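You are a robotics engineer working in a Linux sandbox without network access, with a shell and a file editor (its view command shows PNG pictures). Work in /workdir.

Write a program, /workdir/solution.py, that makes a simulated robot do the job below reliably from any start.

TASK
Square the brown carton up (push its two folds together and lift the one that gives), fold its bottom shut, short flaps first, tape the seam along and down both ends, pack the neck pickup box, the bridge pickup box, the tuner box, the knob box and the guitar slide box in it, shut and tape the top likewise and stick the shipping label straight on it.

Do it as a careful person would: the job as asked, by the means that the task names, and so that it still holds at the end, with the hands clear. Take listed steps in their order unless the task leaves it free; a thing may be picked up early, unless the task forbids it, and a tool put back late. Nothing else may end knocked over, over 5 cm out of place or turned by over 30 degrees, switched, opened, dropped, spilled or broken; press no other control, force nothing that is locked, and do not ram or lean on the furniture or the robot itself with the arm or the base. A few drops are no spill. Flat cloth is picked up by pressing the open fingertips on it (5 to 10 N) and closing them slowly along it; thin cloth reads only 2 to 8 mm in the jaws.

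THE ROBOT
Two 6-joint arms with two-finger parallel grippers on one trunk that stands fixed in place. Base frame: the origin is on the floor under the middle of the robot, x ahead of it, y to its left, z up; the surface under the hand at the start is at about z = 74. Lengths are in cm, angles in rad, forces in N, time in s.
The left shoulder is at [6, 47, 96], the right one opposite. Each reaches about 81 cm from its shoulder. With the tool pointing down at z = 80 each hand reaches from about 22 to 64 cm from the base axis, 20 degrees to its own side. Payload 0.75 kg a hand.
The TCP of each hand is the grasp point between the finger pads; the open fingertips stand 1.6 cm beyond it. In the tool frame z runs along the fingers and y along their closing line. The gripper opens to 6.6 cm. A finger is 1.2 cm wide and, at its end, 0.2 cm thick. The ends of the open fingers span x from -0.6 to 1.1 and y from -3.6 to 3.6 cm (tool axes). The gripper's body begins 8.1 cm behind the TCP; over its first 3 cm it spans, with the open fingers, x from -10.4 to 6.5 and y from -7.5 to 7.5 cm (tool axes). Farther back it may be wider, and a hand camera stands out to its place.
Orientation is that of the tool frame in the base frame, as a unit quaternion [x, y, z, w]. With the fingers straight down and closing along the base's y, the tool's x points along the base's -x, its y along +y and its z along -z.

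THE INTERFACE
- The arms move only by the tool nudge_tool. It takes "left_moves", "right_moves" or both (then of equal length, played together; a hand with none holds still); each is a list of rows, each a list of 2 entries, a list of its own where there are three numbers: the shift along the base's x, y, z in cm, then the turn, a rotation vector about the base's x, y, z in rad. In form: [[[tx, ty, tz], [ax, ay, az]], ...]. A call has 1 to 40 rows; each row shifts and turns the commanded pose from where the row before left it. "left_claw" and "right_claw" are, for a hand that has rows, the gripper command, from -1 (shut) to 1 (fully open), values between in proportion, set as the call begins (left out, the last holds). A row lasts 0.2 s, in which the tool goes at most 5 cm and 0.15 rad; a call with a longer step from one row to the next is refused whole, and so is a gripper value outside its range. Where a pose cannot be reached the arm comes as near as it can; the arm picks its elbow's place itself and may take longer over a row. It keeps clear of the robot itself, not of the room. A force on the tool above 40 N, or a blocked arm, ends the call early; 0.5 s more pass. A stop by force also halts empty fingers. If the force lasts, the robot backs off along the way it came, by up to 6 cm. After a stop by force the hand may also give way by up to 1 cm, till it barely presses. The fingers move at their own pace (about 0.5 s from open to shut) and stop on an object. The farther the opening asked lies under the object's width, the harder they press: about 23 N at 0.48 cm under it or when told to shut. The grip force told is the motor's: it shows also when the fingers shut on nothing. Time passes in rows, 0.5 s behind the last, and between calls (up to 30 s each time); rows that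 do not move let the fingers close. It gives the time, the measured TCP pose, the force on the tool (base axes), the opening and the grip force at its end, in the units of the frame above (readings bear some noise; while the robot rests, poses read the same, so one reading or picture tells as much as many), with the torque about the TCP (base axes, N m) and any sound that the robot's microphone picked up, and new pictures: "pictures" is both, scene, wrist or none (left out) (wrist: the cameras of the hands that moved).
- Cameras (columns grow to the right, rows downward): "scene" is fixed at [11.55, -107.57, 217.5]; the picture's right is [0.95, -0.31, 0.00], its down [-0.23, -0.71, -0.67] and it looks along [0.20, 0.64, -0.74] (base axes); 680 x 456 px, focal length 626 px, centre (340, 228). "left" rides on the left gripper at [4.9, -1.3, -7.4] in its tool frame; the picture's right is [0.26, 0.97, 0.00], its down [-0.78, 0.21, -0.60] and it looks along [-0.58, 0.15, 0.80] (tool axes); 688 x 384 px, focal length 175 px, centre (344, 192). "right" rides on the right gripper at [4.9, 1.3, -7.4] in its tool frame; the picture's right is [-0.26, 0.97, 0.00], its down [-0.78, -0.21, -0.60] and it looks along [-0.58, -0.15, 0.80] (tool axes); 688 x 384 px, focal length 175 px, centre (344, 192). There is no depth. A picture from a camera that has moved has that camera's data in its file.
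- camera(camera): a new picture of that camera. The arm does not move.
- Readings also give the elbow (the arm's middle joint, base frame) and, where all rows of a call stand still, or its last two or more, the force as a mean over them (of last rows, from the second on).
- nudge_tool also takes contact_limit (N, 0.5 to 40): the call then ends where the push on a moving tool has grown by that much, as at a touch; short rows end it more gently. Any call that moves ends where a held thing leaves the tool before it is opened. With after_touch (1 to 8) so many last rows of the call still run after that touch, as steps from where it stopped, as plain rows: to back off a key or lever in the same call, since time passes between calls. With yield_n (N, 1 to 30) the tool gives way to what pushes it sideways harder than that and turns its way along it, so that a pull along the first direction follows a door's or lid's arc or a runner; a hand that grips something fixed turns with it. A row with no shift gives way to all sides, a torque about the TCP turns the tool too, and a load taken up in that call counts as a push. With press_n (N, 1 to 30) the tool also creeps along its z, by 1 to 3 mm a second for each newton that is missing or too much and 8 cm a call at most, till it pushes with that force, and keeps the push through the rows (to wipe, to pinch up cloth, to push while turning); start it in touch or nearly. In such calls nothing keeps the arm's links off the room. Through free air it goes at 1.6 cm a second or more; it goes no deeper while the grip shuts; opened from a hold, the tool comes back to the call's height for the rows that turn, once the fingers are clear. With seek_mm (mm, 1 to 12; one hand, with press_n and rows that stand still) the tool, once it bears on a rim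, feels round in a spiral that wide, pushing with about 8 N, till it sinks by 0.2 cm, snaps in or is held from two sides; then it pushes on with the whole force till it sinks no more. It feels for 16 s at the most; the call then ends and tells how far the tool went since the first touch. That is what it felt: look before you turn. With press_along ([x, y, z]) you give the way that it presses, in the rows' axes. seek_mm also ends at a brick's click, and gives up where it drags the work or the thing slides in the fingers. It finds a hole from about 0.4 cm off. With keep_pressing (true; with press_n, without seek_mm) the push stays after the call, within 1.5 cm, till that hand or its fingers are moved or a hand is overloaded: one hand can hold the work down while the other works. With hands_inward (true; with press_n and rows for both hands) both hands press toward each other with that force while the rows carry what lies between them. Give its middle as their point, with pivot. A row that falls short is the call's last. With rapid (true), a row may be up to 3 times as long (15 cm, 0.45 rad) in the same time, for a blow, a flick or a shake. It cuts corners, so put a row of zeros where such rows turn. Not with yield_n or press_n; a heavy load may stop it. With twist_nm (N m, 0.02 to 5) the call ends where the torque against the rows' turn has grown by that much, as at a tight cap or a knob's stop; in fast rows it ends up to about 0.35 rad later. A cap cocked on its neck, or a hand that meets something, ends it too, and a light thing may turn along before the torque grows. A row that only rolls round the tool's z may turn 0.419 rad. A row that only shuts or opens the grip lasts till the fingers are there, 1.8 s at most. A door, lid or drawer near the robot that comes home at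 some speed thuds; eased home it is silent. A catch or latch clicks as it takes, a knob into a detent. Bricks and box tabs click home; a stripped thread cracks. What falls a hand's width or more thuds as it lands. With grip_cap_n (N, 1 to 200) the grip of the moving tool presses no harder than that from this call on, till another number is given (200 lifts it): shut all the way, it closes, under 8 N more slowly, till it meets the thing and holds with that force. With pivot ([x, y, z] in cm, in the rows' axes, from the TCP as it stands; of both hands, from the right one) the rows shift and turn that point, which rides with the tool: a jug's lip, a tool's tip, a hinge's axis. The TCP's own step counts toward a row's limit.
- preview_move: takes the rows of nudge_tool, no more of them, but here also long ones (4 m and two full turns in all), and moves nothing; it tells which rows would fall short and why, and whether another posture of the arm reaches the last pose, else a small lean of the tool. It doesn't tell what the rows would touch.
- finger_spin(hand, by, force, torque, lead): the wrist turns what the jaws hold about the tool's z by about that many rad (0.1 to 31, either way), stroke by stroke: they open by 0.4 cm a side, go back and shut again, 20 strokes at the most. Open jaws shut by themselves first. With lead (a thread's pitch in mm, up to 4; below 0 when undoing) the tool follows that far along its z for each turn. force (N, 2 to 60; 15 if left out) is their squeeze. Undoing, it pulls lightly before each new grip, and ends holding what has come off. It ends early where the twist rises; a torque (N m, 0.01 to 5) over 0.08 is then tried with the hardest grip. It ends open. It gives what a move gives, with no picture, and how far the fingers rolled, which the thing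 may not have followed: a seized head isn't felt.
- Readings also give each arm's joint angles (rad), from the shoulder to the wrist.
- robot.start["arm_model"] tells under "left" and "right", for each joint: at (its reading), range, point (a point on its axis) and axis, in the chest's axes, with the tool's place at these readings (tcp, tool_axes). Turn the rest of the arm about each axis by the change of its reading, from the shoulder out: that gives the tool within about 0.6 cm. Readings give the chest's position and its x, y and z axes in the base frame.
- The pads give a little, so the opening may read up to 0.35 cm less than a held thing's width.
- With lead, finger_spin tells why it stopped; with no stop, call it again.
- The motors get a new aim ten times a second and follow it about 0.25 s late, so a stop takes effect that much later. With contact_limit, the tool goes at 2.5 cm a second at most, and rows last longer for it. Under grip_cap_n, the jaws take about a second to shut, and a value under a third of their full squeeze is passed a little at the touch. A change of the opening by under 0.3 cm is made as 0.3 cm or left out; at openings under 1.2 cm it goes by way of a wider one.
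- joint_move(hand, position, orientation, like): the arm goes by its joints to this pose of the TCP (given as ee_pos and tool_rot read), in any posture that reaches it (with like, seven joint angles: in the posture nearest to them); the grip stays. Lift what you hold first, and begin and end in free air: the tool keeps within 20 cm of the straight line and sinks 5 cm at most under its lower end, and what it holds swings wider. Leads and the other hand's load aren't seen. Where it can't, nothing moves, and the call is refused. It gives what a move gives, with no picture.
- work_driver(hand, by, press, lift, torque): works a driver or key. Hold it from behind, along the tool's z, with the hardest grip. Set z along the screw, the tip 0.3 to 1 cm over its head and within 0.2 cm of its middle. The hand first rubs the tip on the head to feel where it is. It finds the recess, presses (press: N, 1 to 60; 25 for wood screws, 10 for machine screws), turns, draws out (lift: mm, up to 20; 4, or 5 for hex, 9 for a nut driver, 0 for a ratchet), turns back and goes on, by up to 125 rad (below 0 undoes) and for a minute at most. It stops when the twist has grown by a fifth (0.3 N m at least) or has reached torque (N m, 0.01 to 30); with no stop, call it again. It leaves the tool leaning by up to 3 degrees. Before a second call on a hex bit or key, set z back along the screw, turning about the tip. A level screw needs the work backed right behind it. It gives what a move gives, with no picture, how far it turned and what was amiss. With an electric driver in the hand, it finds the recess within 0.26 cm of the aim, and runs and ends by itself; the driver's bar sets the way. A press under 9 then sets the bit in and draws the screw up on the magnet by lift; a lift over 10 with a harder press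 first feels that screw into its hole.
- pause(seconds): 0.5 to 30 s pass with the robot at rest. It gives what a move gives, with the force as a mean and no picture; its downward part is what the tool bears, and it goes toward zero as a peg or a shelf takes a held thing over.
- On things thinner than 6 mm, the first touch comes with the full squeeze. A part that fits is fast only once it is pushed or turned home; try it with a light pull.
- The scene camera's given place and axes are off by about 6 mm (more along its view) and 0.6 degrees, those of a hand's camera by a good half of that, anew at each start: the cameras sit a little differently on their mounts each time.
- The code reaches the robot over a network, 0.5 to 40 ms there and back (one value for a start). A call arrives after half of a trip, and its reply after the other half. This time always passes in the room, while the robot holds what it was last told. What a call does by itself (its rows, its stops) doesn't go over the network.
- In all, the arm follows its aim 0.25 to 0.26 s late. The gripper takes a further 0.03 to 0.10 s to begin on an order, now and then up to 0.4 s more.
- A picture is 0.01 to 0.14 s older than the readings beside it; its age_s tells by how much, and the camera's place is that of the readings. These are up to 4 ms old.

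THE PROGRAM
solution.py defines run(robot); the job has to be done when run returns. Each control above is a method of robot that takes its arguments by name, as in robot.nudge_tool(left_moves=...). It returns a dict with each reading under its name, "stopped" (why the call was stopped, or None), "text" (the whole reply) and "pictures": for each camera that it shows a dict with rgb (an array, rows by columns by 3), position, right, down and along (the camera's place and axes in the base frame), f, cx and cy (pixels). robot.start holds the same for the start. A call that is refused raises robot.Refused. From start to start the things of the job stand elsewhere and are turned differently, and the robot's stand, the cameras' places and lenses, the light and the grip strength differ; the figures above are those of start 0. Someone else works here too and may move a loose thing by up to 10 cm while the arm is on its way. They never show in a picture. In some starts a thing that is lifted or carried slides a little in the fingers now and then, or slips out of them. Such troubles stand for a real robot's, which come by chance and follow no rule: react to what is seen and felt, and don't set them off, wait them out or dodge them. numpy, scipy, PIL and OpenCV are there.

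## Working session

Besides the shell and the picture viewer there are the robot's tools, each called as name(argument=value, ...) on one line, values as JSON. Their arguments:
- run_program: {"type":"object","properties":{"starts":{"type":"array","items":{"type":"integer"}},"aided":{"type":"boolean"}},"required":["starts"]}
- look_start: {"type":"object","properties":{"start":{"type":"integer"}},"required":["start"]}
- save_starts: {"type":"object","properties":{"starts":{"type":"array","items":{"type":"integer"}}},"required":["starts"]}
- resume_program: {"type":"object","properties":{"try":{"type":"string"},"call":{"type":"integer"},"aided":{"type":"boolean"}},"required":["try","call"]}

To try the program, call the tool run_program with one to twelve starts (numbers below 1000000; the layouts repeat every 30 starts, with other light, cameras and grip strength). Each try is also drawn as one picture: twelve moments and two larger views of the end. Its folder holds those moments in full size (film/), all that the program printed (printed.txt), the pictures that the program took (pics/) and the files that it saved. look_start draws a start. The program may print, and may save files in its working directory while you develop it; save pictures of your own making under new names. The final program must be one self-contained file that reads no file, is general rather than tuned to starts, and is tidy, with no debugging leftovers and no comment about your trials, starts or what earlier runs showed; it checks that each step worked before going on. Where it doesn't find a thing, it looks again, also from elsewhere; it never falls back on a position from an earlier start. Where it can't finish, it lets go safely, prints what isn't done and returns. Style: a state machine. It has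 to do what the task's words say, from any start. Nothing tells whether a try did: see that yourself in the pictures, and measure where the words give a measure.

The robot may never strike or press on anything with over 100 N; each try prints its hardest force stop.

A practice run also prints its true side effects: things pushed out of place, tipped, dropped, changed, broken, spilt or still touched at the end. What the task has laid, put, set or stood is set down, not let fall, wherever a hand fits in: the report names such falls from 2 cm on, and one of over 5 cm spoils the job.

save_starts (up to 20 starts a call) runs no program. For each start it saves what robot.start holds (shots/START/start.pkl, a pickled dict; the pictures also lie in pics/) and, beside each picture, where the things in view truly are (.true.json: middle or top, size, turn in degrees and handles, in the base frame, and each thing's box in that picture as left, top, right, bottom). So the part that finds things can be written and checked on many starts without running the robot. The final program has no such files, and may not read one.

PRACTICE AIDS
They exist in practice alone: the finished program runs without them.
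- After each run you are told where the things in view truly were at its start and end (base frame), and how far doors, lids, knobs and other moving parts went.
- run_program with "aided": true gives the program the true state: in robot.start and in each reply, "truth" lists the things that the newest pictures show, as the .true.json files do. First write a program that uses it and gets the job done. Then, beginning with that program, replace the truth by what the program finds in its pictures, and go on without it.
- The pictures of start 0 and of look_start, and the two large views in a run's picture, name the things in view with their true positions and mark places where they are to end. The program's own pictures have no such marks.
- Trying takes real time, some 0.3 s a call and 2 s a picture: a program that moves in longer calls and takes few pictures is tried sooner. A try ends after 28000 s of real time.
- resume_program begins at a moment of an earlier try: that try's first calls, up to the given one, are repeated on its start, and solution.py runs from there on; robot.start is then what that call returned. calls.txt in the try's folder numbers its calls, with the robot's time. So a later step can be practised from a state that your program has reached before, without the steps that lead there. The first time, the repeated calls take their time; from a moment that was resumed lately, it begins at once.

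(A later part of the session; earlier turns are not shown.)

```bash
cd /workdir && cat runs/125_start110/log.txt | cut -c1-220 | head -60; tail -40 runs/125_start110/trace.txt | cut -c1-230
```

```text
tints {'left': array([ 0. ,  0. , -0.1], dtype=float32), 'right': array([ 0.1,  0. , -0.1], dtype=float32), 'scene': array([ 0.1, -0. , -0.1], dtype=float32)}
===== tape_bottom call 11 t 317.6 cpu 1
see find_carton:1476 #14 p8 lrs q0.58/213 m24 z4 box [ 40.7 -16.8  35.2] w90 [89 90 90 93] d[-0.1  0.7] -0.5 | true t0 w90 [? 87 52 ?] z0.0
see find_carton:1476 #14 p8 lrs q0.63/264 m34 z6 box [ 41.  -17.2  35.4] w90 [87 90 51 53] d[0.2 0.4] -0.4 | true t0 w90 [? 87 52 ?] z-0.0
see hold_shut:1684 #18 p10 sl q0.72/361 m62 z2 box [ 40.8 -17.3  34.1] w90 [83 88 53 53] d[0.  0.2] -1.5 | true t0 w90 [87 87 52 52] z0.0
see hold_shut:1688 #25 p12 sl q0.63/280 m37 z2 box [ 41.1 -17.3  35.2] w89 [89 90 89 91] d[0.2 0.2] -0.4 | true t0 w90 [90 90 88 89] z0.1
see find:1069 #28 p14 sr q0.72/242 m41 z3 tape g [ 49.7 -63.5 -48.4] [ 0.1 -0.8 -0.8] d[ 0.2 -0.3] 1 t0 z0.0
see close_on:1078 #31 p16 sr q0.83/429 m92 z4 tape g [ 49.5 -63.  -47.7] [ 0.2 -0.5  0.1] d[0.  0.2] 1 t0 z0.0
see sight_roller:1696 #40 p19 lrs q0.62/664 m77 z20 gun [-0.7  0.1  0.1 -1.  13.4  1.4] box [ 40.7 -17.1  35.1] w89 [89 90 90 91] d[-0.1  0.4] -0.7 | true t0 w90 [90 ? 90 90] z0.0
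see sight_roller:1696 #45 p22 lrs q0.65/619 m86 z5 gun [ 0.1 -0.   0.1  1.6  0.9  0.1] box [ 40.7 -17.2  35.2] w89 [89 90 90 91] d[-0.1  0.4] -0.5 | true t0 w90 [90 90 90 90] z0.1
  TXT 48 on_wall:1716 ['heard: rip']
  TXT 49 roll:1710 ['heard: rip, rip']
see sight_roller:1696 #53 p25 lrs q0.64/705 m96 z4 gun [ 0.2 -0.1 -0.   0.5 -0.7  1.3] box [ 40.8 -17.3  35.2] w89 [89 90 90 92] d[-0.1  0.3] -0.6 | true t0 w90 [90 90 90 90] z0.1
  TXT 55 run_tape:1732 ['heard: rip']
  TXT 56 roll:1710 ['heard: rip, rip, rip']
see sight_roller:1696 #60 p28 lrs q0.67/649 m95 z6 gun [-0.1  0.1 -0.1  0.2 -2.  -0.8] box [ 40.5 -17.4  34.5] w90 [89 90 91 91] d[-0.2  0.3] -1.2 | true t0 w90 [90 ? 90 90] z0.0
  TXT 64 roll:1710 ['heard: rip, rip, rip, rip, rip']
  TXT 65 roll:1710 ['heard: rip']
  TXT 66 roll:1710 ['heard: rip']
  TXT 70 on_wall:1716 ['heard: rip']
  TXT 71 roll:1710 ['heard: rip']
  TXT 73 stow_gun:1759 ['heard: snap']
see tape_cover:1776 #84 p31 lrs q0.66/382 m53 z10 box [ 40.6 -17.4  34.9] w90 [90 90 89 90] d[-0.1  0.3] -0.9 | true t0 w90 [90 90 90 90] z0.1
tape cover 85 [100. 100. 100.]
===== turn_over call 85 t 461.0 cpu 6
see close_in:1611 #93 p34 lrs q0.69/455 m69 z8 box [ 40.6 -17.4  35.2] w89 [89 92 91 96] d[-0.1  0.3] -0.5 | true t0 w90 [90 90 90 90] z0.0
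see see_lag:1639 #102 p37 lrs REJECT q0.23/491 m-1 z10 lag [41.6  0.1 91.8 -0.7 70.5] [41.3  0.2 92.7] y2.8 t22 w90 [0 -0 ? ?]
see open_out:1619 #109 p40 lrs q0.46/637 m36 z11 box [41.9  0.1  6.8] w90 [-7 12 -4 -5] d[3.1 0.4] 0.0 | true t0 w90 [90 90 90 ?] z3.1
see open_out:1619 #109 p40 lrs q0.53/652 m53 z16 box [41.9  0.3  6.9] w90 [-7 13 -4 -5] d[3.1 0.5] 0.1 | true t0 w90 [90 90 90 ?] z3.1
===== open_top call 110 t 507.6 cpu 9
END open_top 507.6 cpu 9 {'tape_bottom': 1}
70 424 run_tape:1742>on_wall:1716 P6 r[ 0.5 26.4 13.7]>[-0.2  2.1  1.3] F[-4 25 -6] w2.2 [ 40.7 -17.6  87.1] y35.8 t0 w90 [90 ? 90 90]
  TXT 71 roll:1710 ['heard: rip']
71 427 on_wall:1717>roll:1710 P5 r[ 1.  26.1 11.3]>[-0.3  1.2 -0.7] F[ -4 -10  -3] w2.2 [ 40.7 -17.6  87.1] y35.8 t0 w90 [90 ? 90 90]
72 429 tape_seam:1770>run_tape:1744  r[ 3.  25.4 13.3]>[-2.4  0.8  0.5] F[-1 -3 -8] w2.2 [ 40.7 -17.6  87.1] y35.8 t0 w90 [90 ? 90 90]
  TXT 73 stow_gun:1759 ['heard: snap']
73 432 tape_seam:1771>stow_gun:1759  r[ 1.6 21.4 26.7]>[ 0.2 -0.4  0.6] F[ 0  6 -6] w2.2 [ 40.7 -17.6  87.1] y35.8 t0 w90 [90 ? 90 90]
74 438 tape_seam:1771>stow_gun:1760  r[  1.  -33.8  21.2]>[-0.2  1.2 -0.7] F[-13   4  -8] w2.2 [ 40.7 -17.6  87.1] y35.8 t0 w90 [90 ? 90 90]
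75 440 tape_seam:1771>stow_gun:1761  l[10.2 21.2  9.7]>[-0.  -0.5  2.3] F[ 8 -6 -2] w0.0 [ 40.7 -17.6  87.1] y35.8 t0 w90 [90 ? 90 90]
76 446 tape_seam:1771>stow_gun:1762  r[-18.5 -40.8  10.2]>[ 0.2 -0.9  0.1] F[ 9  0 -7] w2.2 [ 40.7 -17.6  87.1] y35.8 t0 w90 [90 ? 90 90]
77 448 stow_gun:1764>lay_gun:1187  r[-19.  -41.5  -8.8]>[ 0.3 -0.1 -0.9] F[-5  1  1] w2.2 [ 40.7 -17.6  87.1] y35.8 t0 w90 [90 ? 90 90]
78 452 stow_gun:1764>lay_gun:1188 P5 r[-18.8 -41.8 -11. ]>[-0.3  0.1  2.2] F[-5  2  4] w2.2 [ 40.7 -17.6  87.1] y35.8 t0 w90 [90 ? 90 90]
79 454 stow_gun:1764>lay_gun:1189  r[-18.7 -41.9 -10.9]>[-0.2  0.1 -0.1] F[-4  0  2] w5.0 [ 40.7 -17.6  87.1] y35.8 t0 w90 [90 ? 90 90]
80 455 stow_gun:1764>lay_gun:1191  r[-18.3 -42.3  -3.6]>[-0.7  0.1 -0.4] F[ 7  0 -6] w5.0 [ 40.7 -17.6  87.1] y35.8 t0 w90 [90 ? 90 90]
81 459 tape_bottom:2045>tape_cover:1775  l[-0.2 20.2  6.1]>[ 0.3 -0.  -0.1] F[0 0 4] w6.6 r[ -0.1 -20.2   5.9]>[0.  0.2 0.1] F[1 0 3] w6.6 [ 40.7 -17.6  87.1] y35.8 t0 w90 [90 ? 90 90]
see tape_cover:1776 #84 p31 lrs q0.66/382 m53 z10 box [ 40.6 -17.4  34.9] w90 [90 90 89 90] d[-0.1  0.3] -0.9 | true t0 w90 [90 90 90 90] z0.1
85 461 tape_bottom:2045>tape_cover:1777  l[ 0.1 19.8 15.8]>[-0.2  0.1  0.2] F[-6 12 -4] w6.6 r[  0.2 -20.   15.8]>[-0.2 -0.1  0.2] F[-13  -2  -4] w6.6 [ 40.7 -17.7  87.1] y35.8 t0 w90 [90 90 90 90]
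tape cover 85 [100. 100. 100.]
===== turn_over call 85 t 461.0 cpu 6
86 463 flip:1651>close_in:1609  l[-3.7 12.7  4.3]>[ 0.2 -0.2  0.5] F[ 0 -1  4] w0.0 [ 40.7 -17.7  87.1] y35.8 t0 w90 [90 90 90 90]
87 464 flip:1651>close_in:1609  l[-4.8  5.2 21.1]>[ -3.4   6.8 -16.8] F[0 3 2] w0.0 [ 40.8 -17.7  87.1] y35.8 t0 w90 [90 90 90 90]
88 466 flip:1651>close_in:1609  l[-0.1 13.8  4.9]>[ 0.1  0.1 -0.5] F[ 0 -1  4] w0.0 [ 40.7 -17.7  87.1] y35.8 t0 w90 [90 90 90 90]
89 473 flip:1651>close_in:1609  r[ -0.1 -13.7   6.3]>[ 0.2  0.  -0.2] F[1 0 3] w6.6 [ 40.7 -17.7  87.1] y35.8 t0 w90 [90 90 90 90]
90 474 flip:1651>close_in:1610  l[-0.2 14.  -2.6]>[ 0.2 -0.1 -0. ] F[-2  6  5] w0.0 r[  0.  -13.6  -0.7]>[ 0.1 -0.2 -0.2] F[-10   0   4] w6.6 [ 40.7 -17.7  87.1] y35.8 t0 w90 [90 90 90 90]
see close_in:1611 #93 p34 lrs q0.69/455 m69 z8 box [ 40.6 -17.4  35.2] w89 [89 92 91 96] d[-0.1  0.3] -0.5 | true t0 w90 [90 90 90 90] z0.0
94 475 flip:1651>close_in:1612  l[ 0.1 12.8 -2.6]>[-0.1 -0.1  0. ] F[-3  6  4] w0.0 r[ -0.  -12.8  -1. ]>[ 0.  -0.   0.1] F[15  1 -6] w6.6 [ 40.7 -17.7  87.1] y35.8 t0 w90 [90 90 90 90]
95 477 flip:1651>close_in:1613  l[-0.1  9.8 -2.7]>[ 0.2 -0.2  0.1] F[-13  26  10] w0.0 r[ -0.7 -13.4  -0.9]>[-1.7  3.6  0. ] F[ 21 -13  -7] w6.6 [ 41.4 -19.3  87.2] y34.2 t0 w90 [90 90 90 90]
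96 479 turn_over:2053>flip:1653  l[ 0.3 10.   0. ]>[ 0.1 -0.6  1.9] F[ -1  -1 -13] w0.0 r[ -0.6 -12.8   3.6]>[-1.4  3.1 -0. ] F[12 -9 -4] w6.6 [ 41.3 -18.8  90.8] y33.5 t5 w90 [90 90 90 90]
97 484 turn_over:2053>flip:1654  l[18.2 22.4  1.6]>[-1.6 -2.   0.3] F[-5 12  2] w0.0 r[4.9 3.5 3.2]>[-1.7  2.2  0.4] F[ 7 -8 -5] w6.6 [42.6 -0.1 91.4] y1.9 t3 w90 [90 90 90 90]
98 492 turn_over:2053>flip:1655  l[20.2 21.5  6.8]>[-2.1 -2.3  0.6] F[11  8 -7] w0.0 r[5.6 3.5 5.9]>[-1.5  1.8  0.1] F[ 0 -8 -6] w6.6 [43.   0.2 93.3] y3.8 t17 w90 [0 -0 ? ?]
99 495 turn_over:2053>flip:1655  l[18.8 22.2  7.6]>[-2.2 -2.1  0.3] F[11  9 -6] w0.0 r[4.8 3.7 5.5]>[-1.5  2.1  0.7] F[ 7 -8 -7] w6.6 [41.4  0.2 92.7] y2.9 t22 w90 [0 -0 ? ?]
see see_lag:1639 #102 p37 lrs REJECT q0.23/491 m-1 z10 lag [41.6  0.1 91.8 -0.7 70.5] [41.3  0.2 92.7] y2.8 t22 w90 [0 -0 ? ?]
103 497 turn_over:2053>flip:1657  l[17.6 23.   7.3]>[-2.  -2.1  0.3] F[10  8 -5] w0.0 r[4.4 3.9 5.2]>[-1.5  2.2  0.9] F[ 9 -8 -7] w6.6 [40.3  0.3 91.7] y5.1 t24 w90 [0 -0 ? ?]
104 500 turn_over:2053>flip:1659  l[18.3 23.  -3.1]>[-2.6 -2.4 -0.1] F[-4 14  7] w0.0 r[ 4.8  4.1 -4.2]>[-1.7  1.8 -0.6] F[ -4 -11   9] w6.5 [40.5  0.2 83.7] y2.5 t15 w90 [0 -0 ? ?]
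105 502 turn_over:2053>flip:1661  l[ 1.7 11.9  2.6]>[-3.  -2.4 -0.5] F[-2 14  8] w0.0 r[  1.5 -11.5   1.1]>[-2.1  2.  -0.5] F[ -2 -10   9] w6.5 [41.1  0.2 82.5] y3.9 t1 w90 [0 -0 ? ?]
106 504 flip:1662>open_out:1618  l[-1.4 13.   2.9]>[ 0.2  0.3 -0.2] F[ 6 -3 -8] w0.0 r[ -0.6 -13.7   1.3]>[ 0.   0.4 -0.2] F[ 6  4 -9] w6.6 [38.8 -0.3 82.4] y6.8 t0 w90 [90 90 90 ?]
see open_out:1619 #109 p40 lrs q0.46/637 m36 z11 box [41.9  0.1  6.8] w90 [-7 12 -4 -5] d[3.1 0.4] 0.0 | true t0 w90 [90 90 90 ?] z3.1
see open_out:1619 #109 p40 lrs q0.53/652 m53 z16 box [41.9  0.3  6.9] w90 [-7 13 -4 -5] d[3.1 0.5] 0.1 | true t0 w90 [90 90 90 ?] z3.1
110 508 flip:1662>open_out:1620  l[ 0.  15.4 14.7]>[-0.  -0.1  0.3] F[ 7 -1 -6] w0.0 r[ -0.  -15.2  14.6]>[ 0.  -0.1  0.4] F[ 1  1 -6] w6.6 [38.8 -0.3 82.4] y6.7 t0 w90 [90 90 ? ?]
===== open_top call 110 t 507.6 cpu 9
END open_top 507.6 cpu 9 {'tape_bottom': 1}
```

View /workdir/runs/125_start110/film.png

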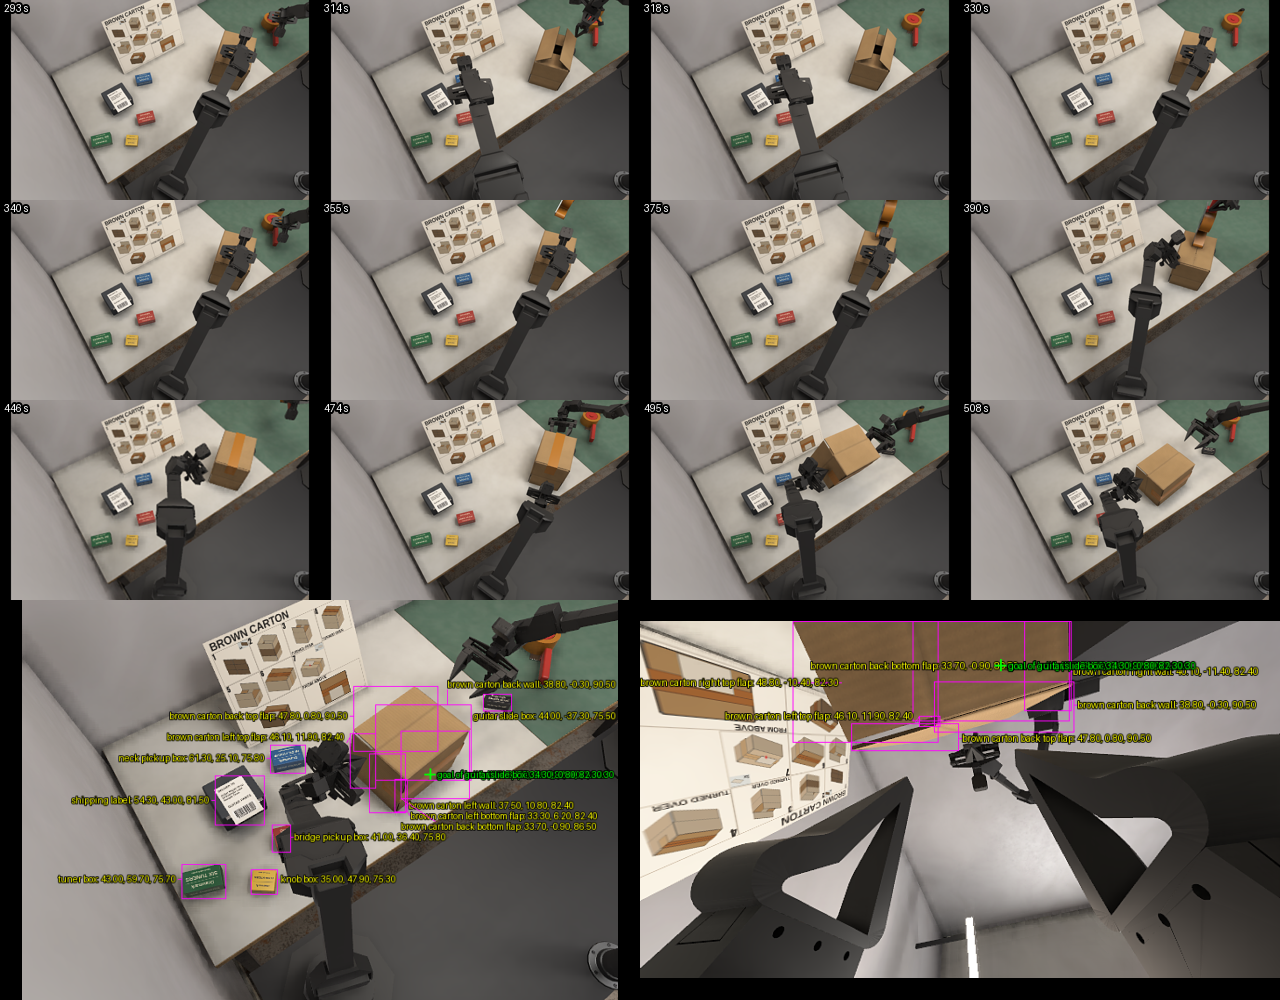

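```bash
cd /workdir && grep -H "see_lag" runs/1[0-2]*_start*/log.txt | sed 's#runs/##; s#/log.txt:see see_lag:[0-9]*##' | cut -c1-150; echo; grep -A3 -H "flip:[0-9]*>close_in" runs/11[4-9]*_start*/trace.txt | grep -v "see " | awk 'NR%1==0' | grep -E "close_in:[0-9]+  l.* r\[" | sed 's#runs/##; s#/trace.txt##' | cut -c1-200 | awk 'NR%3==0' | head -50
```

```text
114_start37 #261 p104 lrs q0.37/551 m14 z6 box [42.7 -0.4 91.4] w5 [] d[-0.4 -0.8] -86.7 | true t10 w90 [0 0 ? ?] z95.9
114_start48 #282 p115 lrs REJECT q0.35/525 m8 z7 box [41.3 -0.6 92.4] w36 [] d[ 0.1 -0.8] -85.1 | true t32 w90 [0 0 ? ?] z91.6
114_start50 #268 p104 lrs q0.37/548 m13 z9 box [41.4 -0.7 92.7] w34 [] d[-0.2 -1. ] -86.7 | true t30 w90 [0 -0 0 ?] z92.9
114_start50 #299 p116 lrs REJECT q0.17/460 m-29 z11 box [43.  -1.9 90.2] w29 [] d[-6.8 -3.3] 68.5 | true t44 w90 [4 20 -1 0] z89.0
114_start52 #258 p104 lrs q0.39/528 m14 z10 box [41.2 -0.6 92.5] w46 [] d[-0.2 -1.3] -85.3 | true t46 w90 [0 2 -0 1] z101.0
114_start60 #279 p109 lrs q0.39/528 m16 z7 box [42.  -0.3 92.6] w32 [] d[-0.2 -0.8] -86.1 | true t28 w90 [0 -0 0 1] z91.1
114_start60 #365 p154 lrs q0.38/450 m10 z13 box [42.2  1.  89.1] w29 [] d[-4.   0.3] -89.1 | true t39 w90 [2 2 0 21] z90.0
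114_start60 #396 p166 lrs REJECT q0.35/528 m7 z8 box [41.8 -0.5 91.6] w14 [] d[-1.6  0.2] -86.6 | true t12 w90 [90 90 90 90] z102.6
114_start62 #264 p104 lrs REJECT q0.36/488 m9 z5 box [40.7 -0.8 91.9] w37 [] d[-1.2 -1. ] -86.4 | true t32 w90 [0 -0 ? ?] z90.7
114_start63 #262 p104 lrs REJECT q0.34/521 m8 z5 box [43.3  0.1 91.7] w2 [] d[0.3 0. ] -86.0 | true t9 w90 [0 0 ? ?] z91.4
114_start64 #264 p104 lrs REJECT q0.35/495 m8 z5 box [42.5 -0.2 92.2] w20 [] d[-0.1 -0.5] -86.2 | true t16 w90 [-0 0 1 -0] z93.6
114_start65 #279 p109 lrs q0.36/605 m14 z5 box [42.8  0.4 92.3] w6 [] d[0.1 0. ] -85.0 | true t10 w90 [0 0 ? ?] z94.7
114_start67 #262 p104 lrs q0.40/487 m19 z5 box [42.1 -0.2 92. ] w20 [] d[-0.5 -0.6] -86.0 | true t15 w90 [0 0 1 ?] z94.9
114_start75 #258 p104 lrs REJECT q0.36/538 m9 z11 box [40.8 -0.4 92.9] w37 [] d[-0.2 -0.7] -85.1 | true t34 w90 [0 -0 0 ?] z96.9
117_start50 #261 p104 lrs q0.40/576 m38 z11 lag [41.7 -0.3 92.8 -0.4 29.1] [41.8  0.4 92.4] y-2.1 t26 w90 [0 -0 1 ?]
117_start52 #258 p104 lrs q0.38/349 m18 z12 lag [41.7 -1.2 90.4 -5.6 34.3] [41.4  0.8 92.3] y-3.3 t40 w90 [0 0 -0 1]
117_start60 #298 p115 lrs q0.38/580 m34 z9 lag [41.4 -0.4 92.  -1.9 37.6] [41.5  0.7 92. ] y-3.0 t34 w90 [0 -0 1 -0]
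117_start68 #282 p111 lrs REJECT q0.27/536 m7 z7 lag [40.7 -1.  92.2 -1.6 52.3] [41.3  0.8 92.5] y-3.8 t45 w90 [0 -0 0 ?]
117_start69 #264 p104 lrs q0.38/527 m32 z5 lag [41.5  0.1 92.9 -1.8 35.2] [41.7  0.6 92.5] y-4.0 t30 w90 [0 -0 0 1]
117_start70 #292 p111 lrs q0.35/572 m28 z6 lag [41.5 -0.6 92.7  0.  41.8] [41.5  0.5 92.1] y-3.2 t36 w90 [-0 0 ? ?]
117_start71 #280 p111 lrs q0.34/496 m23 z6 lag [41.3 -0.4 92.7 -4.4 47.5] [41.4  1.  92.5] y-4.5 t43 w90 [0 0 -0 ?]
117_start72 #286 p111 lrs q0.33/588 m23 z7 lag [41.1  0.2 92.2 -6.  41.9] [40.6  0.8 92.2] y-4.0 t42 w90 [0 0 -0 1]
117_start73 #282 p119 lrs q0.47/453 m43 z8 lag [42.8 -0.3 92.1 -1.   9.7] [42.7  0.1 92.5] y-2.9 t13 w90 [0 0 1 -0]
117_start76 #286 p113 lrs q0.47/532 m50 z10 lag [43.2  0.  92.6 -2.5  0.8] [43.   0.1 92.6] y-2.4 t4 w90 [0 -0 0 ?]
117_start77 #262 p110 lrs q0.39/523 m34 z6 lag [41.4 -0.3 92.8 -1.1 36.9] [41.7  0.2 92.5] y-3.1 t33 w90 [0 0 0 ?]
117_start78 #291 p120 lrs q0.40/382 m25 z8 lag [41.7 -0.9 90.4 -4.6 30.6] [41.3  0.5 92.3] y-3.6 t38 w90 [0 0 0 ?]
121_start106 #282 p111 lrs q0.41/627 m44 z8 lag [41.4 -0.3 92.1 -5.2 36.1] [41.4  0.5 92. ] y-3.3 t32 w90 [0 -0 ? ?]
121_start107 #260 p104 lrs q0.39/566 m35 z10 lag [41.7 -0.6 92.6 -2.7 35.3] [41.8  0.3 92.4] y-3.6 t32 w90 [-0 0 0 ?]
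121_start110 #256 p104 lrs q0.41/452 m34 z4 lag [42.8 -0.6 91.2 -0.8 19.3] [41.9  0.7 92.5] y-3.2 t28 w90 [0 0 ? ?]
125_start110 #102 p37 lrs REJECT q0.23/491 m-1 z10 lag [41.6  0.1 91.8 -0.7 70.5] [41.3  0.2 92.7] y2.8 t22 w90 [0 -0 ? ?]

114_start37:254 412 flip:1584>close_in:1548  l[-0.2  9.8 -2.6]>[ 0.4 -0.1 -0. ] F[-14  27  10] w0.0 r[ -0.9 -13.5  -0.8]>[-1.8  3.7 -0.1] F[ 20 -14  -7] w6.6 [ 41.8 -19.3  87.1] y35.6 t0 w90 [90 90 90
114_start48:275 432 flip:1584>close_in:1548  l[-0.1  9.9 -2.6]>[ 0.3 -0.3  0. ] F[-15  29  11] w0.0 r[ -0.8 -13.5  -1. ]>[-1.7  3.7  0.1] F[ 20 -14  -4] w6.6 [ 41.2 -19.4  87.1] y34.2 t0 w90 [90 90 90
114_start50:261 419 flip:1584>close_in:1548  l[-0.4 10.  -2.8]>[ 0.6 -0.2  0.2] F[-13  25  10] w0.0 r[ -0.8 -13.1  -0.9]>[-1.5  3.4 -0. ] F[ 20 -13  -7] w6.6 [ 41.2 -19.3  87.1] y35.6 t0 w90 [90 90 90
114_start50:292 471 flip:1584>close_in:1548  l[ 1.9 11.2 -2.8]>[-1.8 -1.8  0.2] F[-6 13  6] w0.0 r[  1.3 -11.2  -1.1]>[-1.4  1.6  0.2] F[ -7 -13   6] w6.6 [45.   0.3 79.2] y1.3 t0 w90 [4 14 0 0]
114_start52:251 416 flip:1584>close_in:1548  l[-0.2  9.9 -2.6]>[ 0.4 -0.2  0. ] F[-14  27  10] w0.0 r[ -0.5 -13.3  -0.8]>[-1.8  3.4 -0.1] F[ 20 -13  -6] w6.6 [ 41.4 -19.   87.1] y34.3 t0 w90 [90 90 90
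114_start60:272 437 flip:1584>close_in:1548  l[-0.3  9.9 -2.6]>[ 0.4 -0.1  0. ] F[-15  30  11] w0.0 r[ -0.7 -13.7  -0.7]>[-2.   3.8 -0.2] F[ 22 -15  -6] w6.6 [ 40.9 -19.6  87.1] y36.5 t0 w90 [90 90 90
114_start60:355 562 flip:1584>close_in:1547  l[-0.3 12.8 -2.6]>[ 0.3  0.1 -0. ] F[-3  2  5] w0.0 r[ -0.2 -12.6  -1. ]>[ 0.2 -0.1  0.1] F[2 1 2] w6.6 [34.9  1.6 79.3] y18.0 t0 w90 [-1 0 0 21]
114_start60:384 615 flip:1584>close_in:1545  l[-0.2 13.7 -2.5]>[ 0.2  0.1 -0.1] F[-6  0  5] w0.0 r[  0.1 -13.8  -0.8]>[-0.1 -0.  -0.1] F[-7 -3  4] w6.6 [41.5  1.2 79.3] y-0.1 t0 w90 [1 1 0 21]
114_start62:252 423 flip:1584>close_in:1545  l[ 0.  14.  -2.5]>[ 0.1 -0.1 -0.1] F[-2  6  3] w0.0 r[  0.  -13.7  -0.8]>[ 0.  -0.1 -0.1] F[-12  -1   4] w6.6 [ 40.9 -18.   87.1] y37.1 t0 w90 [90 90 90 90
114_start63:249 418 flip:1584>close_in:1545  l[-0.1 13.9 -2.6]>[ 0.1 -0.   0. ] F[-2  5  5] w0.0 r[ -0.  -13.8  -0.8]>[-0.   0.  -0.1] F[-12   0   3] w6.6 [ 40.9 -18.   87.1] y36.9 t0 w90 [90 90 90 90
114_start64:250 406 flip:1584>close_in:1545  l[-0.2 13.9 -2.6]>[ 0.2  0.  -0. ] F[-3  7  6] w0.0 r[ -0.  -13.9  -0.9]>[-0.   0.1 -0. ] F[-12   0   4] w6.6 [ 40.6 -17.4  87.1] y35.4 t0 w90 [90 90 90 90
114_start64:257 411 flip:1584>close_in:1548  l[-0.1  9.7 -2.7]>[ 0.2 -0.1  0.1] F[-13  28  11] w0.0 r[ -0.7 -13.4  -0.9]>[-1.7  3.6 -0. ] F[ 20 -14  -6] w6.6 [ 41.2 -18.9  87.1] y34.0 t0 w90 [90 90 90
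114_start65:272 440 flip:1584>close_in:1548  l[-0.   9.7 -2.7]>[ 0.1 -0.2  0.1] F[-14  30  12] w0.0 r[ -0.7 -13.6  -0.7]>[-1.9  3.7 -0.2] F[ 21 -15  -4] w6.6 [ 41.3 -19.5  87.1] y34.8 t0 w90 [90 90 90
114_start67:255 413 flip:1584>close_in:1548  l[-0.1  9.9 -2.7]>[ 0.3 -0.2  0.1] F[-14  27  10] w0.0 r[ -1.  -13.4  -0.9]>[-1.5  3.7 -0. ] F[ 22 -13  -6] w6.6 [ 41.9 -19.2  87.1] y35.6 t0 w90 [90 90 90
114_start75:251 413 flip:1584>close_in:1548  l[-0.2  9.9 -2.7]>[ 0.4 -0.2  0.1] F[-14  26  10] w0.0 r[ -0.8 -13.4  -0.8]>[-1.6  3.6 -0.1] F[ 20 -14  -6] w6.6 [ 41.2 -19.6  87.2] y35.1 t0 w90 [90 90 90
117_start50:254 413 flip:1628>close_in:1592  l[-0.3  9.7 -2.7]>[ 0.4 -0.   0.1] F[-13  26  11] w0.0 r[ -0.9 -13.4  -0.8]>[-1.6  3.6 -0.1] F[ 21 -13  -6] w6.6 [ 41.1 -19.6  87.2] y35.9 t0 w90 [90 90 90
117_start52:251 418 flip:1628>close_in:1592  l[-0.5  9.8 -2.6]>[0.6 0.  0. ] F[-14  29  11] w0.0 r[ -0.8 -13.5  -0.6]>[-1.7  3.7 -0.3] F[ 22 -14  -6] w6.6 [ 41.5 -19.5  87.2] y36.1 t1 w90 [90 90 90 90
117_start60:291 457 flip:1628>close_in:1592  l[-0.   9.8 -2.8]>[ 0.2 -0.2  0.2] F[-14  30  12] w0.0 r[ -0.8 -13.8  -0.8]>[-1.8  4.  -0.1] F[ 21 -15  -6] w6.6 [ 41.4 -19.1  87.2] y33.4 t0 w90 [90 90 90
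117_start68:275 441 flip:1628>close_in:1592  l[-0.1  9.9 -2.6]>[ 0.3 -0.2  0.1] F[-13  28  10] w0.0 r[ -0.8 -13.3  -0.8]>[-1.7  3.6 -0.1] F[ 21 -14  -5] w6.6 [ 41.2 -19.4  87.1] y34.9 t0 w90 [90 90 90
117_start69:257 415 flip:1628>close_in:1592  l[-0.3  9.6 -2.6]>[ 0.3  0.1 -0. ] F[-15  29  12] w0.0 r[ -1.  -13.8  -0.7]>[-1.8  4.  -0.2] F[ 23 -16  -6] w6.6 [ 41.2 -20.1  87.2] y35.9 t0 w90 [90 90 90
117_start70:285 452 flip:1628>close_in:1592  l[-0.3  9.8 -2.7]>[ 0.5 -0.1  0.1] F[-14  29  12] w0.0 r[ -0.7 -13.8  -0.9]>[-2.   3.8  0. ] F[ 24 -14  -6] w6.6 [ 41.7 -19.1  87.1] y36.0 t0 w90 [90 90 90
117_start71:273 436 flip:1628>close_in:1592  l[-0.2  9.8 -2.6]>[ 0.3 -0.2  0. ] F[-13  28  11] w0.0 r[ -0.7 -13.6  -0.9]>[-1.8  3.7 -0. ] F[ 20 -15  -5] w6.6 [ 41.  -19.2  87.1] y34.6 t0 w90 [90 90 90
117_start72:279 439 flip:1628>close_in:1592  l[-0.2 10.1 -2.8]>[ 0.5 -0.4  0.2] F[-15  27  10] w0.0 r[ -0.7 -13.4  -0.8]>[-1.8  3.5 -0.1] F[ 22 -14  -5] w6.6 [ 40.5 -19.3  87.2] y35.8 t0 w90 [90 90 90
117_start73:275 460 flip:1628>close_in:1592  l[-0.2  9.9 -2.6]>[ 0.4 -0.2  0. ] F[-13  25   8] w0.0 r[ -0.8 -13.2  -0.9]>[-1.5  3.5  0. ] F[ 21 -13  -6] w6.6 [ 41.6 -19.7  87.2] y34.2 t0 w90 [90 90 90
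117_start76:279 443 flip:1628>close_in:1592  l[-0.1  9.8 -2.7]>[ 0.3 -0.1  0.1] F[-14  28  11] w0.0 r[ -1.  -13.7  -0.8]>[-1.8  3.9 -0.1] F[ 22 -16  -5] w6.6 [ 41.3 -19.7  87.1] y35.6 t0 w90 [90 90 90
117_start77:255 427 flip:1628>close_in:1592  l[-0.4  9.9 -2.6]>[ 0.6 -0.   0. ] F[-13  27  10] w0.0 r[ -0.8 -13.5  -0.6]>[-1.7  3.6 -0.3] F[ 22 -13  -6] w6.6 [ 41.1 -19.7  87.2] y35.8 t0 w90 [90 90 90
117_start78:284 446 flip:1628>close_in:1592  l[ 0.2  9.9 -2.6]>[ 0.1 -0.4  0. ] F[-14  28  11] w0.0 r[ -0.6 -13.4  -0.9]>[-1.7  3.6 -0. ] F[ 20 -14  -4] w6.6 [ 41.2 -19.   87.1] y32.7 t0 w90 [90 90 90
```

```bash
cd /workdir && cat new/square.py new/things.py
```

```text
# ---------------------------------------------------------------- squaring the carton and standing it up

BENCH, MIDDLE = level_pose(50.5, 2, -90), level_pose(42, 0, 0)
FLAT_MIDDLE = Pose((8, 0, 0))
OUTER = {'left': vec(.25, 3.3, 1.6), 'right': vec(.25, -3.3, 1.6)}


def on_fold(hand, out, v, w):
    """The open hand with its outer fingertip `out` cm beside a fold of the flat carton, in the frame of its middle."""
    return place((-SIDE[hand] * (19 + out), v, w), tool(20, 24, -105) if hand == 'left' else tool(155, 20, 100), OUTER[hand])


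def pinch(hand, bend=0., back=0.):
    """A hand on an upper short flap of the upright carton, bent inward by `bend` degrees."""
    s = SIDE[hand]
    return Pose((2.5, s * 11.15, 4.7), Rx(s * bend)) @ Pose((0, 0, 5.6 + back), tool(0, -14))


class Squaring(Handling):
    def fold_points(self, v):
        """What the hands sweep when they take the flat carton by its folds, `v` cm off their middles."""
        middle = self.flat.pose @ FLAT_MIDDLE
        return np.vstack([(middle @ on_fold(h, 1.8, v, w))(hand_points(6.6)) for h in HANDS for w in (0, 3)])

    def fold_place(self):
        """Where along the folds the hands have most room, within the right arm's reach."""
        obstacles, middle = self.obstacles(self.flat), self.flat.pose @ FLAT_MIDDLE
        places = [v for v in (0, -1.5, 1.5, -3, 3, -4.5) if self.right.margin(middle @ on_fold('right', -2.3, v, 2)) > .1]
        return max(places + [-6], key=lambda v: min(1.5, clearance(self.fold_points(v), obstacles)) - abs(v) / 8)

    def push_flat(self):
        """Pushes the flat carton away from what hems in its left fold."""
        at = lambda pose, out, w: place(pose(-11 - out, 0, w), tool(pose.yaw, -5))
        flat = self.close_on(self.flat, lambda pose: self.travel(87, left=at(pose, 2, 2.5), left_claw=-1), 'left')
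        self.move(left=at(flat, 2, 1.3))
        floor = self.feel('left')
        self.move(left=[at(flat, 2, floor + .35), at(flat, -5, floor + .35)], step=.6, free=False)
        self.move(left=[at(flat, -4, floor + 1), at(flat, -4, 9)])
        self.spot(self.flat, 'scene', 'left')

    def carry_flat(self):
        """Pushes the two folds together and carries the flat carton between them to the bench."""
        def hover(pose):
            v = self.fold_place()
            if clearance(self.fold_points(v), self.obstacles(self.flat)) < -.5:
                raise Failed('there is no room for the hands beside the folds')
            self.travel(86, **{h: pose @ FLAT_MIDDLE @ on_fold(h, 1.8, v, 2) for h in HANDS}, left_claw=1, right_claw=1)
        now, want, v = self.close_on(self.flat, hover, *HANDS) @ FLAT_MIDDLE, BENCH @ FLAT_MIDDLE, self.fold_place()
        at = lambda hand, frame, out, w: frame @ on_fold(hand, out, v, w)
        self.move(**{h: at(h, now, 1.5, 1.3) for h in HANDS})
        floor = {h: self.feel(h, OUTER[h]) for h in HANDS}
        if max(floor.values()) > 1.8:
            raise Failed('something lies beside the folds')
        both = lambda frames, out, w: {h: [at(h, f, out, floor[h] + w) for f in frames] for h in HANDS}
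        self.press('left', 5, rows=3, keep=True)
        self.move(right=at('right', now, 1.5, floor['right'] + .35))
        now = now @ Pose((-1.3, 0, 0))
        self.move(right=at('right', now, -1, floor['right'] + .35), step=.5, free=False)
        self.move(left=at('left', now, -.5, floor['left'] + .2), step=.4, free=False)
        half = Pose((now.p[0], (now.p[1] + want.p[1]) / 2, TABLE), now.R)
        self.move(**both([now] + [half.toward(want, t) for t in np.linspace(0, 1, 5)], -.7, 1.75), step=.9, free=False)
        self.move(**both([want], -.35, .7), step=.5, free=False)
        self.flat.pose = BENCH
        self.move(**{h: [at(h, want, 2, floor[h] + 1), at(h, want, 2, 4)] for h in HANDS}, step=1)
        self.spot(self.flat)

    def pin_flat(self, height):
        """Slips the left fingertips between the layers, `height` cm over the table, and pins the lower layer down."""
        pin = lambda pose, v, w: place(pose(2.5, v, w), tool(pose.yaw + 90, 48, 90))
        anchor = lambda pose: place(pose(6, 3, 2.8), tool(48, 32))
        hover = lambda pose: self.travel(84, left=pin(pose, -14.6, 2), right=anchor(pose), left_claw=-1, right_claw=-1)
        flat = self.close_on(self.flat, hover, *HANDS)
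        self.press('right', 10, keep=True)
        self.move(left=pin(flat, -14.4, 1.2))
        floor = self.feel('left')
        self.reach(left=pin(flat, -14, floor + height), tolerance=.12)
        self.move(left=pin(flat, -11.4, floor + height), step=.3, free=False)
        self.press('left', 6, unit(flat.R[:, 1] - UP))
        self.press('left', 12, keep=True, rows=8)
        self.move(right=self.right.goal + UP * 4)
        if self.left.pose(TIP)[2] > TABLE + floor + .75:
            raise Failed('the fingertips did not get between the layers')

    def lift_fold(self):
        """Lifts the free fold and leads it over and back, until the walls stay square; gives whether it gave."""
        flat = self.flat.pose
        along, fingers = flat.R[:, 0], lambda tilt: tool(flat.yaw + 160, tilt, 105)
        beside = lambda w: place(flat(28.8, -3, w), fingers(20), OUTER['right'])
        self.travel(80, right=beside(1.5), right_claw=1)
        floor = self.feel('right', OUTER['right'])

        def arc(angle):
            t = min(1, angle / 45)
            return place(flat(vec(11, -3, floor) + Ry(-angle) @ vec(15.5 - 2 * t, 0, -.15 * t)),
                         fingers(np.interp(angle, (0, 30, 90, 150), (20, 50, 50, 32))), OUTER['right'])
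        self.move(right=beside(floor + .3))
        self.move(right=arc(0) + UP * .2 - along * .3, step=.5, free=False)
        self.move(right=[arc(a) for a in (5, 10, 15, 20, 30)], step=.7, free=False)
        try:
            gave = self.see_tube(28, 15, 3, loaded=HANDS) > 18
        except Failed:
            gave = False
        if not gave:
            self.move(right=[arc(a) for a in (20, 10, 3)] + [beside(floor + 1)], step=.7)
        angle, far = 30, 135
        for _ in range(5 * gave):
            self.move(right=[arc(a) for a in np.linspace(angle, far, 9)], step=1.3, free=False, wait=15)
            self.move(right=[arc(a) for a in np.linspace(far, 68, 8)], step=.9, free=False)
            angle, rest = 68, self.see_tube(88, 78, loaded=['left'])
            if rest > 88:
                break
        self.move(left=[self.left.goal + UP * 1.3, self.left.goal + UP * 1.3 - flat.R[:, 1] * 5.5], step=.5)
        self.move(right=self.right.goal + along * 4, left=self.left.goal + UP * 5)
        return gave

    def stand_up(self):
        """Takes the lying carton by two short flaps and stands it on the other end's flaps."""
        def lying():
            angle = np.radians(self.see_tube(90))
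            return Pose(self.flat.pose(8.15 * np.cos(angle), 0, 8.3), Rz(self.flat.pose.yaw + 90) @ Ry(-90))
        both = lambda *frames, **how: {h: [f @ pinch(h, **how) for f in frames] for h in HANDS}
        self.travel(92, **{h: p[0] for h, p in both(lying(), back=6).items()}, left_claw=claw(5), right_claw=claw(5))
        start, end = lying(), MIDDLE + UP * ON_SKIRT
        self.reach(**both(start, back=5), step=1.2)
        self.reach(**both(start), step=1.2)
        self.grip(left=0, right=0, wait=6)
        a, b = (frame + UP * (TABLE + 17 - frame.p[2]) for frame in (start, end))
        self.move(**both(a), step=1.2, holding=True)
        turning = lambda hand, t: (a.toward(b, t) - UP * 2 * t ** 3) @ pinch(hand, -25 * t ** 3)
        self.move(**{h: [turning(h, t) for t in np.linspace(0, 1, 10)[1:]] for h in HANDS}, step=1.5, turn=.08)
        self.move(**both(end, bend=-25), step=.6, free=False)
        self.flat.pose, self.carton = None, Carton(end, (-6, -6, 0, 0), (0, 0, 0, 0))
        loose = {h: end @ Pose(pinch(h, -3).p, pinch(h, -25).R) for h in HANDS}
        self.move(**loose, step=.8, left_claw=1, right_claw=1)
        self.move(**{h: p + UP * 5.5 for h, p in loose.items()}, step=1.2)
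        self.see_carton()


# ---------------------------------------------------------------- the things

LONG, WIDE, DEEP, FLAP = 22.6, 16.6, 10.1, 8.0
ON_SKIRT, ON_BOTTOM = DEEP / 2 + FLAP + .05, DEEP / 2 + .2
LEFT_HALF, RIGHT_HALF, BOTH_HALVES = ((22, 0), (74, 76)), ((26, -76), (74, 0)), ((20, -30), (70, 45))
STICKER = face((0, 0, 0), (3.8, 0, 0), (0, 5.7, 0), WHITE)


def level_pose(x, y, yaw, height=0.):
    return Pose((x, y, TABLE + height), Rz(yaw))


def figures_of(pose):
    return vec(pose.p[0], pose.p[1], pose.yaw)


def tube_faces(f):
    """The lying carton, by the (x, y, yaw) of its lowest wall and the angle of its walls."""
    s, c = np.sin(np.radians(f[3])), np.cos(np.radians(f[3]))
    middle = Pose((8.15 * c, 0, 8.15 * s + .15 * c + .15), [[0, -1, 0], [0, 0, -1], [1, 0, 0]])
    return posed(carton_faces(f[3], (0,) * 4, (0,) * 4), level_pose(*f[:3]) @ middle)


class Thing:
    """Something that lies on the table: how it looks, how it is searched for, and where it was last seen.

    Its figures begin with (x, y, yaw). It counts as `tumbled` from when it is gripped until it has been set down.
    """

    def __init__(self, name, faces, height, solids, colour, pattern, top, area, yaws, twist):
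        self.name, self.faces, self.height, self.solids, self.twist = name, faces, height, solids, twist
        self.search = colour, pattern, TABLE + top, area, np.arange(*yaws)
        self.pose, self.tumbled = None, False

    def leeway(self):
        """How far the figures may lie from a guess."""
        return 1.3, 1.3, self.twist

    def guesses(self, places):
        return places

    def placed(self, figures):
        return level_pose(*figures[:3], self.height)

    def shape(self, figures):
        return posed(self.faces, self.placed(figures))

    def adopt(self, figures):
        self.pose = self.placed(figures)

    def boxes(self):
        return [(self.pose @ Pose(middle), size) for middle, size in self.solids] if self.pose else []


class Tube(Thing):
    """The carton while it lies on a wall, with its other walls at `angle` to that one."""

    def __init__(self):
        super().__init__('flat carton', None, 0, [((8, 0, 0), (38, 26, 3))], CARD, ringed(38, 26, 8), .6,
                         BOTH_HALVES, (-140, -39, 5), 4)
        self.angle = 2.

    def leeway(self):
        return super().leeway() + (0,)

    def shape(self, figures):
        return tube_faces(figures)

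    def guesses(self, places):
        return [np.r_[at, self.angle] for at in places]


class Item(Thing):
    """A box to pack. `berth` tells what it lies on, and the (y, lean) where it goes down and where it ends."""

    def __init__(self, name, colour, size, hand, berth):
        super().__init__(name, None, size[2] / 2, [((0, 0, 0), size)], colour, ringed(*size[:2]), .7 * size[2],
                         LEFT_HALF if hand == 'left' else RIGHT_HALF, (0, 180, 15), 22)
        self.colour, self.size, self.hand, self.berth, self.tried = colour, size, hand, berth, []

    def leeway(self):
        return super().leeway() + (0, 0, 0)

    def shape(self, figures):
        return posed(block((0, 0, 0), figures[3:], self.colour), level_pose(*figures[:3], figures[5] / 2))

    def guesses(self, places):
        a, b, c = sorted(self.size, reverse=True)
        sizes = [(a, b, c), (a, c, b), (b, c, a)] if self.tumbled else [self.size]
        return [np.r_[at + (0, 0, turn), size] for at in places for size in sizes
                for turn in ((0, 90) if size[0] - size[1] < 1 else (0,))]

    def adopt(self, figures):
        self.size, self.height = figures[3:], figures[5] / 2
        self.solids = [((0, 0, 0), self.size)]
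        super().adopt(figures)

    def corners(self, pose, n=2):
        return pose(grid(np.divide(self.size, -2), np.divide(self.size, 2), n))


class Gun(Thing):
    """The tape gun on its side. Once `tumbled`, it may lie propped on something."""

    def __init__(self):
        faces = np.vstack([block((-8.95, -1.8, .1), (12.7, 2.1, 2.9), RED), drum(3.5, .72, 5.45, -2.35, 2.55, ORANGE),
                           face((3.5, .72, 2.6), (3.8, 0, 0), (0, 3.8, 0), RED, 1), drum(13.9, -5, 1.3, -2.35, 2.5, ORANGE, 8)])
        pattern = [(-3, 0, 30, 14, -1), (-9, -1.8, 12, 3, .55), (3.5, .7, 6, 6, .45)]
        super().__init__('tape gun', faces, 2.9, [((6.7, 0, 0), (17.4, 12.5, 5.8)), ((-9, -1.8, 0), (12.7, 2.4, 3.6))],
                         RED, pattern, 5, RIGHT_HALF, (-180, 180, 10), 7)

    def leeway(self):
        return super().leeway() + ((.9, 7, 7) if self.tumbled else (0, 0, 0))

    def guesses(self, places):
        return [np.r_[at, lift, pitch, 0] for at in places for lift, pitch in ((0, 0), (1, 10), (1.5, -8))[:1 + 2 * self.tumbled]]

    def placed(self, figures):
        return super().placed(figures) @ Pose((0, 0, figures[3]), Ry(figures[4]) @ Rx(figures[5]))


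def the_label():
    faces = np.vstack([block((0, 2.6, -3.8), (12, 11.8, 7.4), BLACK), STICKER])
    return Thing('shipping label', faces, 7.5, [((0, 2.6, -3.75), (12, 11.8, 7.5)), ((0, 0, -.5), (7.6, 11.4, 1))],
                 BLACK, [(0, 2.6, 17, 17, -.2), (0, 2.6, 12, 11.8, 1), (0, 0, 7.6, 11.4, -.8)], 7.5, ((35, 15), (74, 66)),
                 (-135, -44, 15), 14)


def the_items():
    return [Item('neck pickup box', BLUE, (8.5, 5, 3.6), 'left', (0, (-1, 6), (-3.5, 10))),
            Item('bridge pickup box', RED, (8.5, 5, 3.6), 'left', (0, (3.5, 0), (-1.5, 7))),
            Item('tuner box', GREEN, (9, 5.2, 3.4), 'left', (0, (5.3, -5), (4.8, -3))),
            Item('knob box', YELLOW, (5.5, 5, 2.6), 'left', (3.5, (4, 0), (4, 0))),
            Item('guitar slide box', BLACK, (7.2, 3, 3), 'right', (3.6, (-2, 0), (-2, 0)))]


class Carton:
    """The upright carton: its level frame (y along its length), its walls' angle, and the flaps above and below."""

    def __init__(self, frame, upper, lower):
        self.frame, self.angle, self.upper, self.lower = frame, 90., vec(*upper), vec(*lower)

    @property
    def on_skirt(self):
        return self.lower.max() < 45

    def figures(self):
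        return np.r_[figures_of(self.frame), self.frame.p[2], self.angle, self.upper, self.lower]

    def spread(self, loose, flaps):
        """How far the figures may be off: the place by `loose` cm, the upper flaps by `flaps` degrees."""
        return np.r_[loose, loose, 3.5 * loose, .1, 2.5 * self.on_skirt, np.broadcast_to(flaps, 4), [3 * self.on_skirt] * 4]

    @staticmethod
    def shape(f):
        return posed(carton_faces(f[4], f[5:9], f[9:13]), Pose((f[0], f[1], f[3]), Rz(f[2])))

    def adopt(self, f):
        self.frame, self.angle = Pose((f[0], f[1], self.frame.p[2]), Rz(f[2])), f[4]
        self.upper = np.minimum(f[5:9], (110, 110, 90, 90))

    def corners(self):
        faces = self.shape(self.figures())
        return np.vstack([faces[:, 0] + a * faces[:, 1] + b * faces[:, 2] for a in (-1, 1) for b in (-1, 1)])


def clearance(points, boxes):
    """The least distance of the points from any of the boxes (frame, size)."""
    outs = [np.abs(frame.local(points)) - np.divide(size, 2) for frame, size in boxes]
    return min([(np.linalg.norm(np.maximum(out, 0), axis=1) + np.minimum(out.max(1), 0)).min() for out in outs], default=99.)
```

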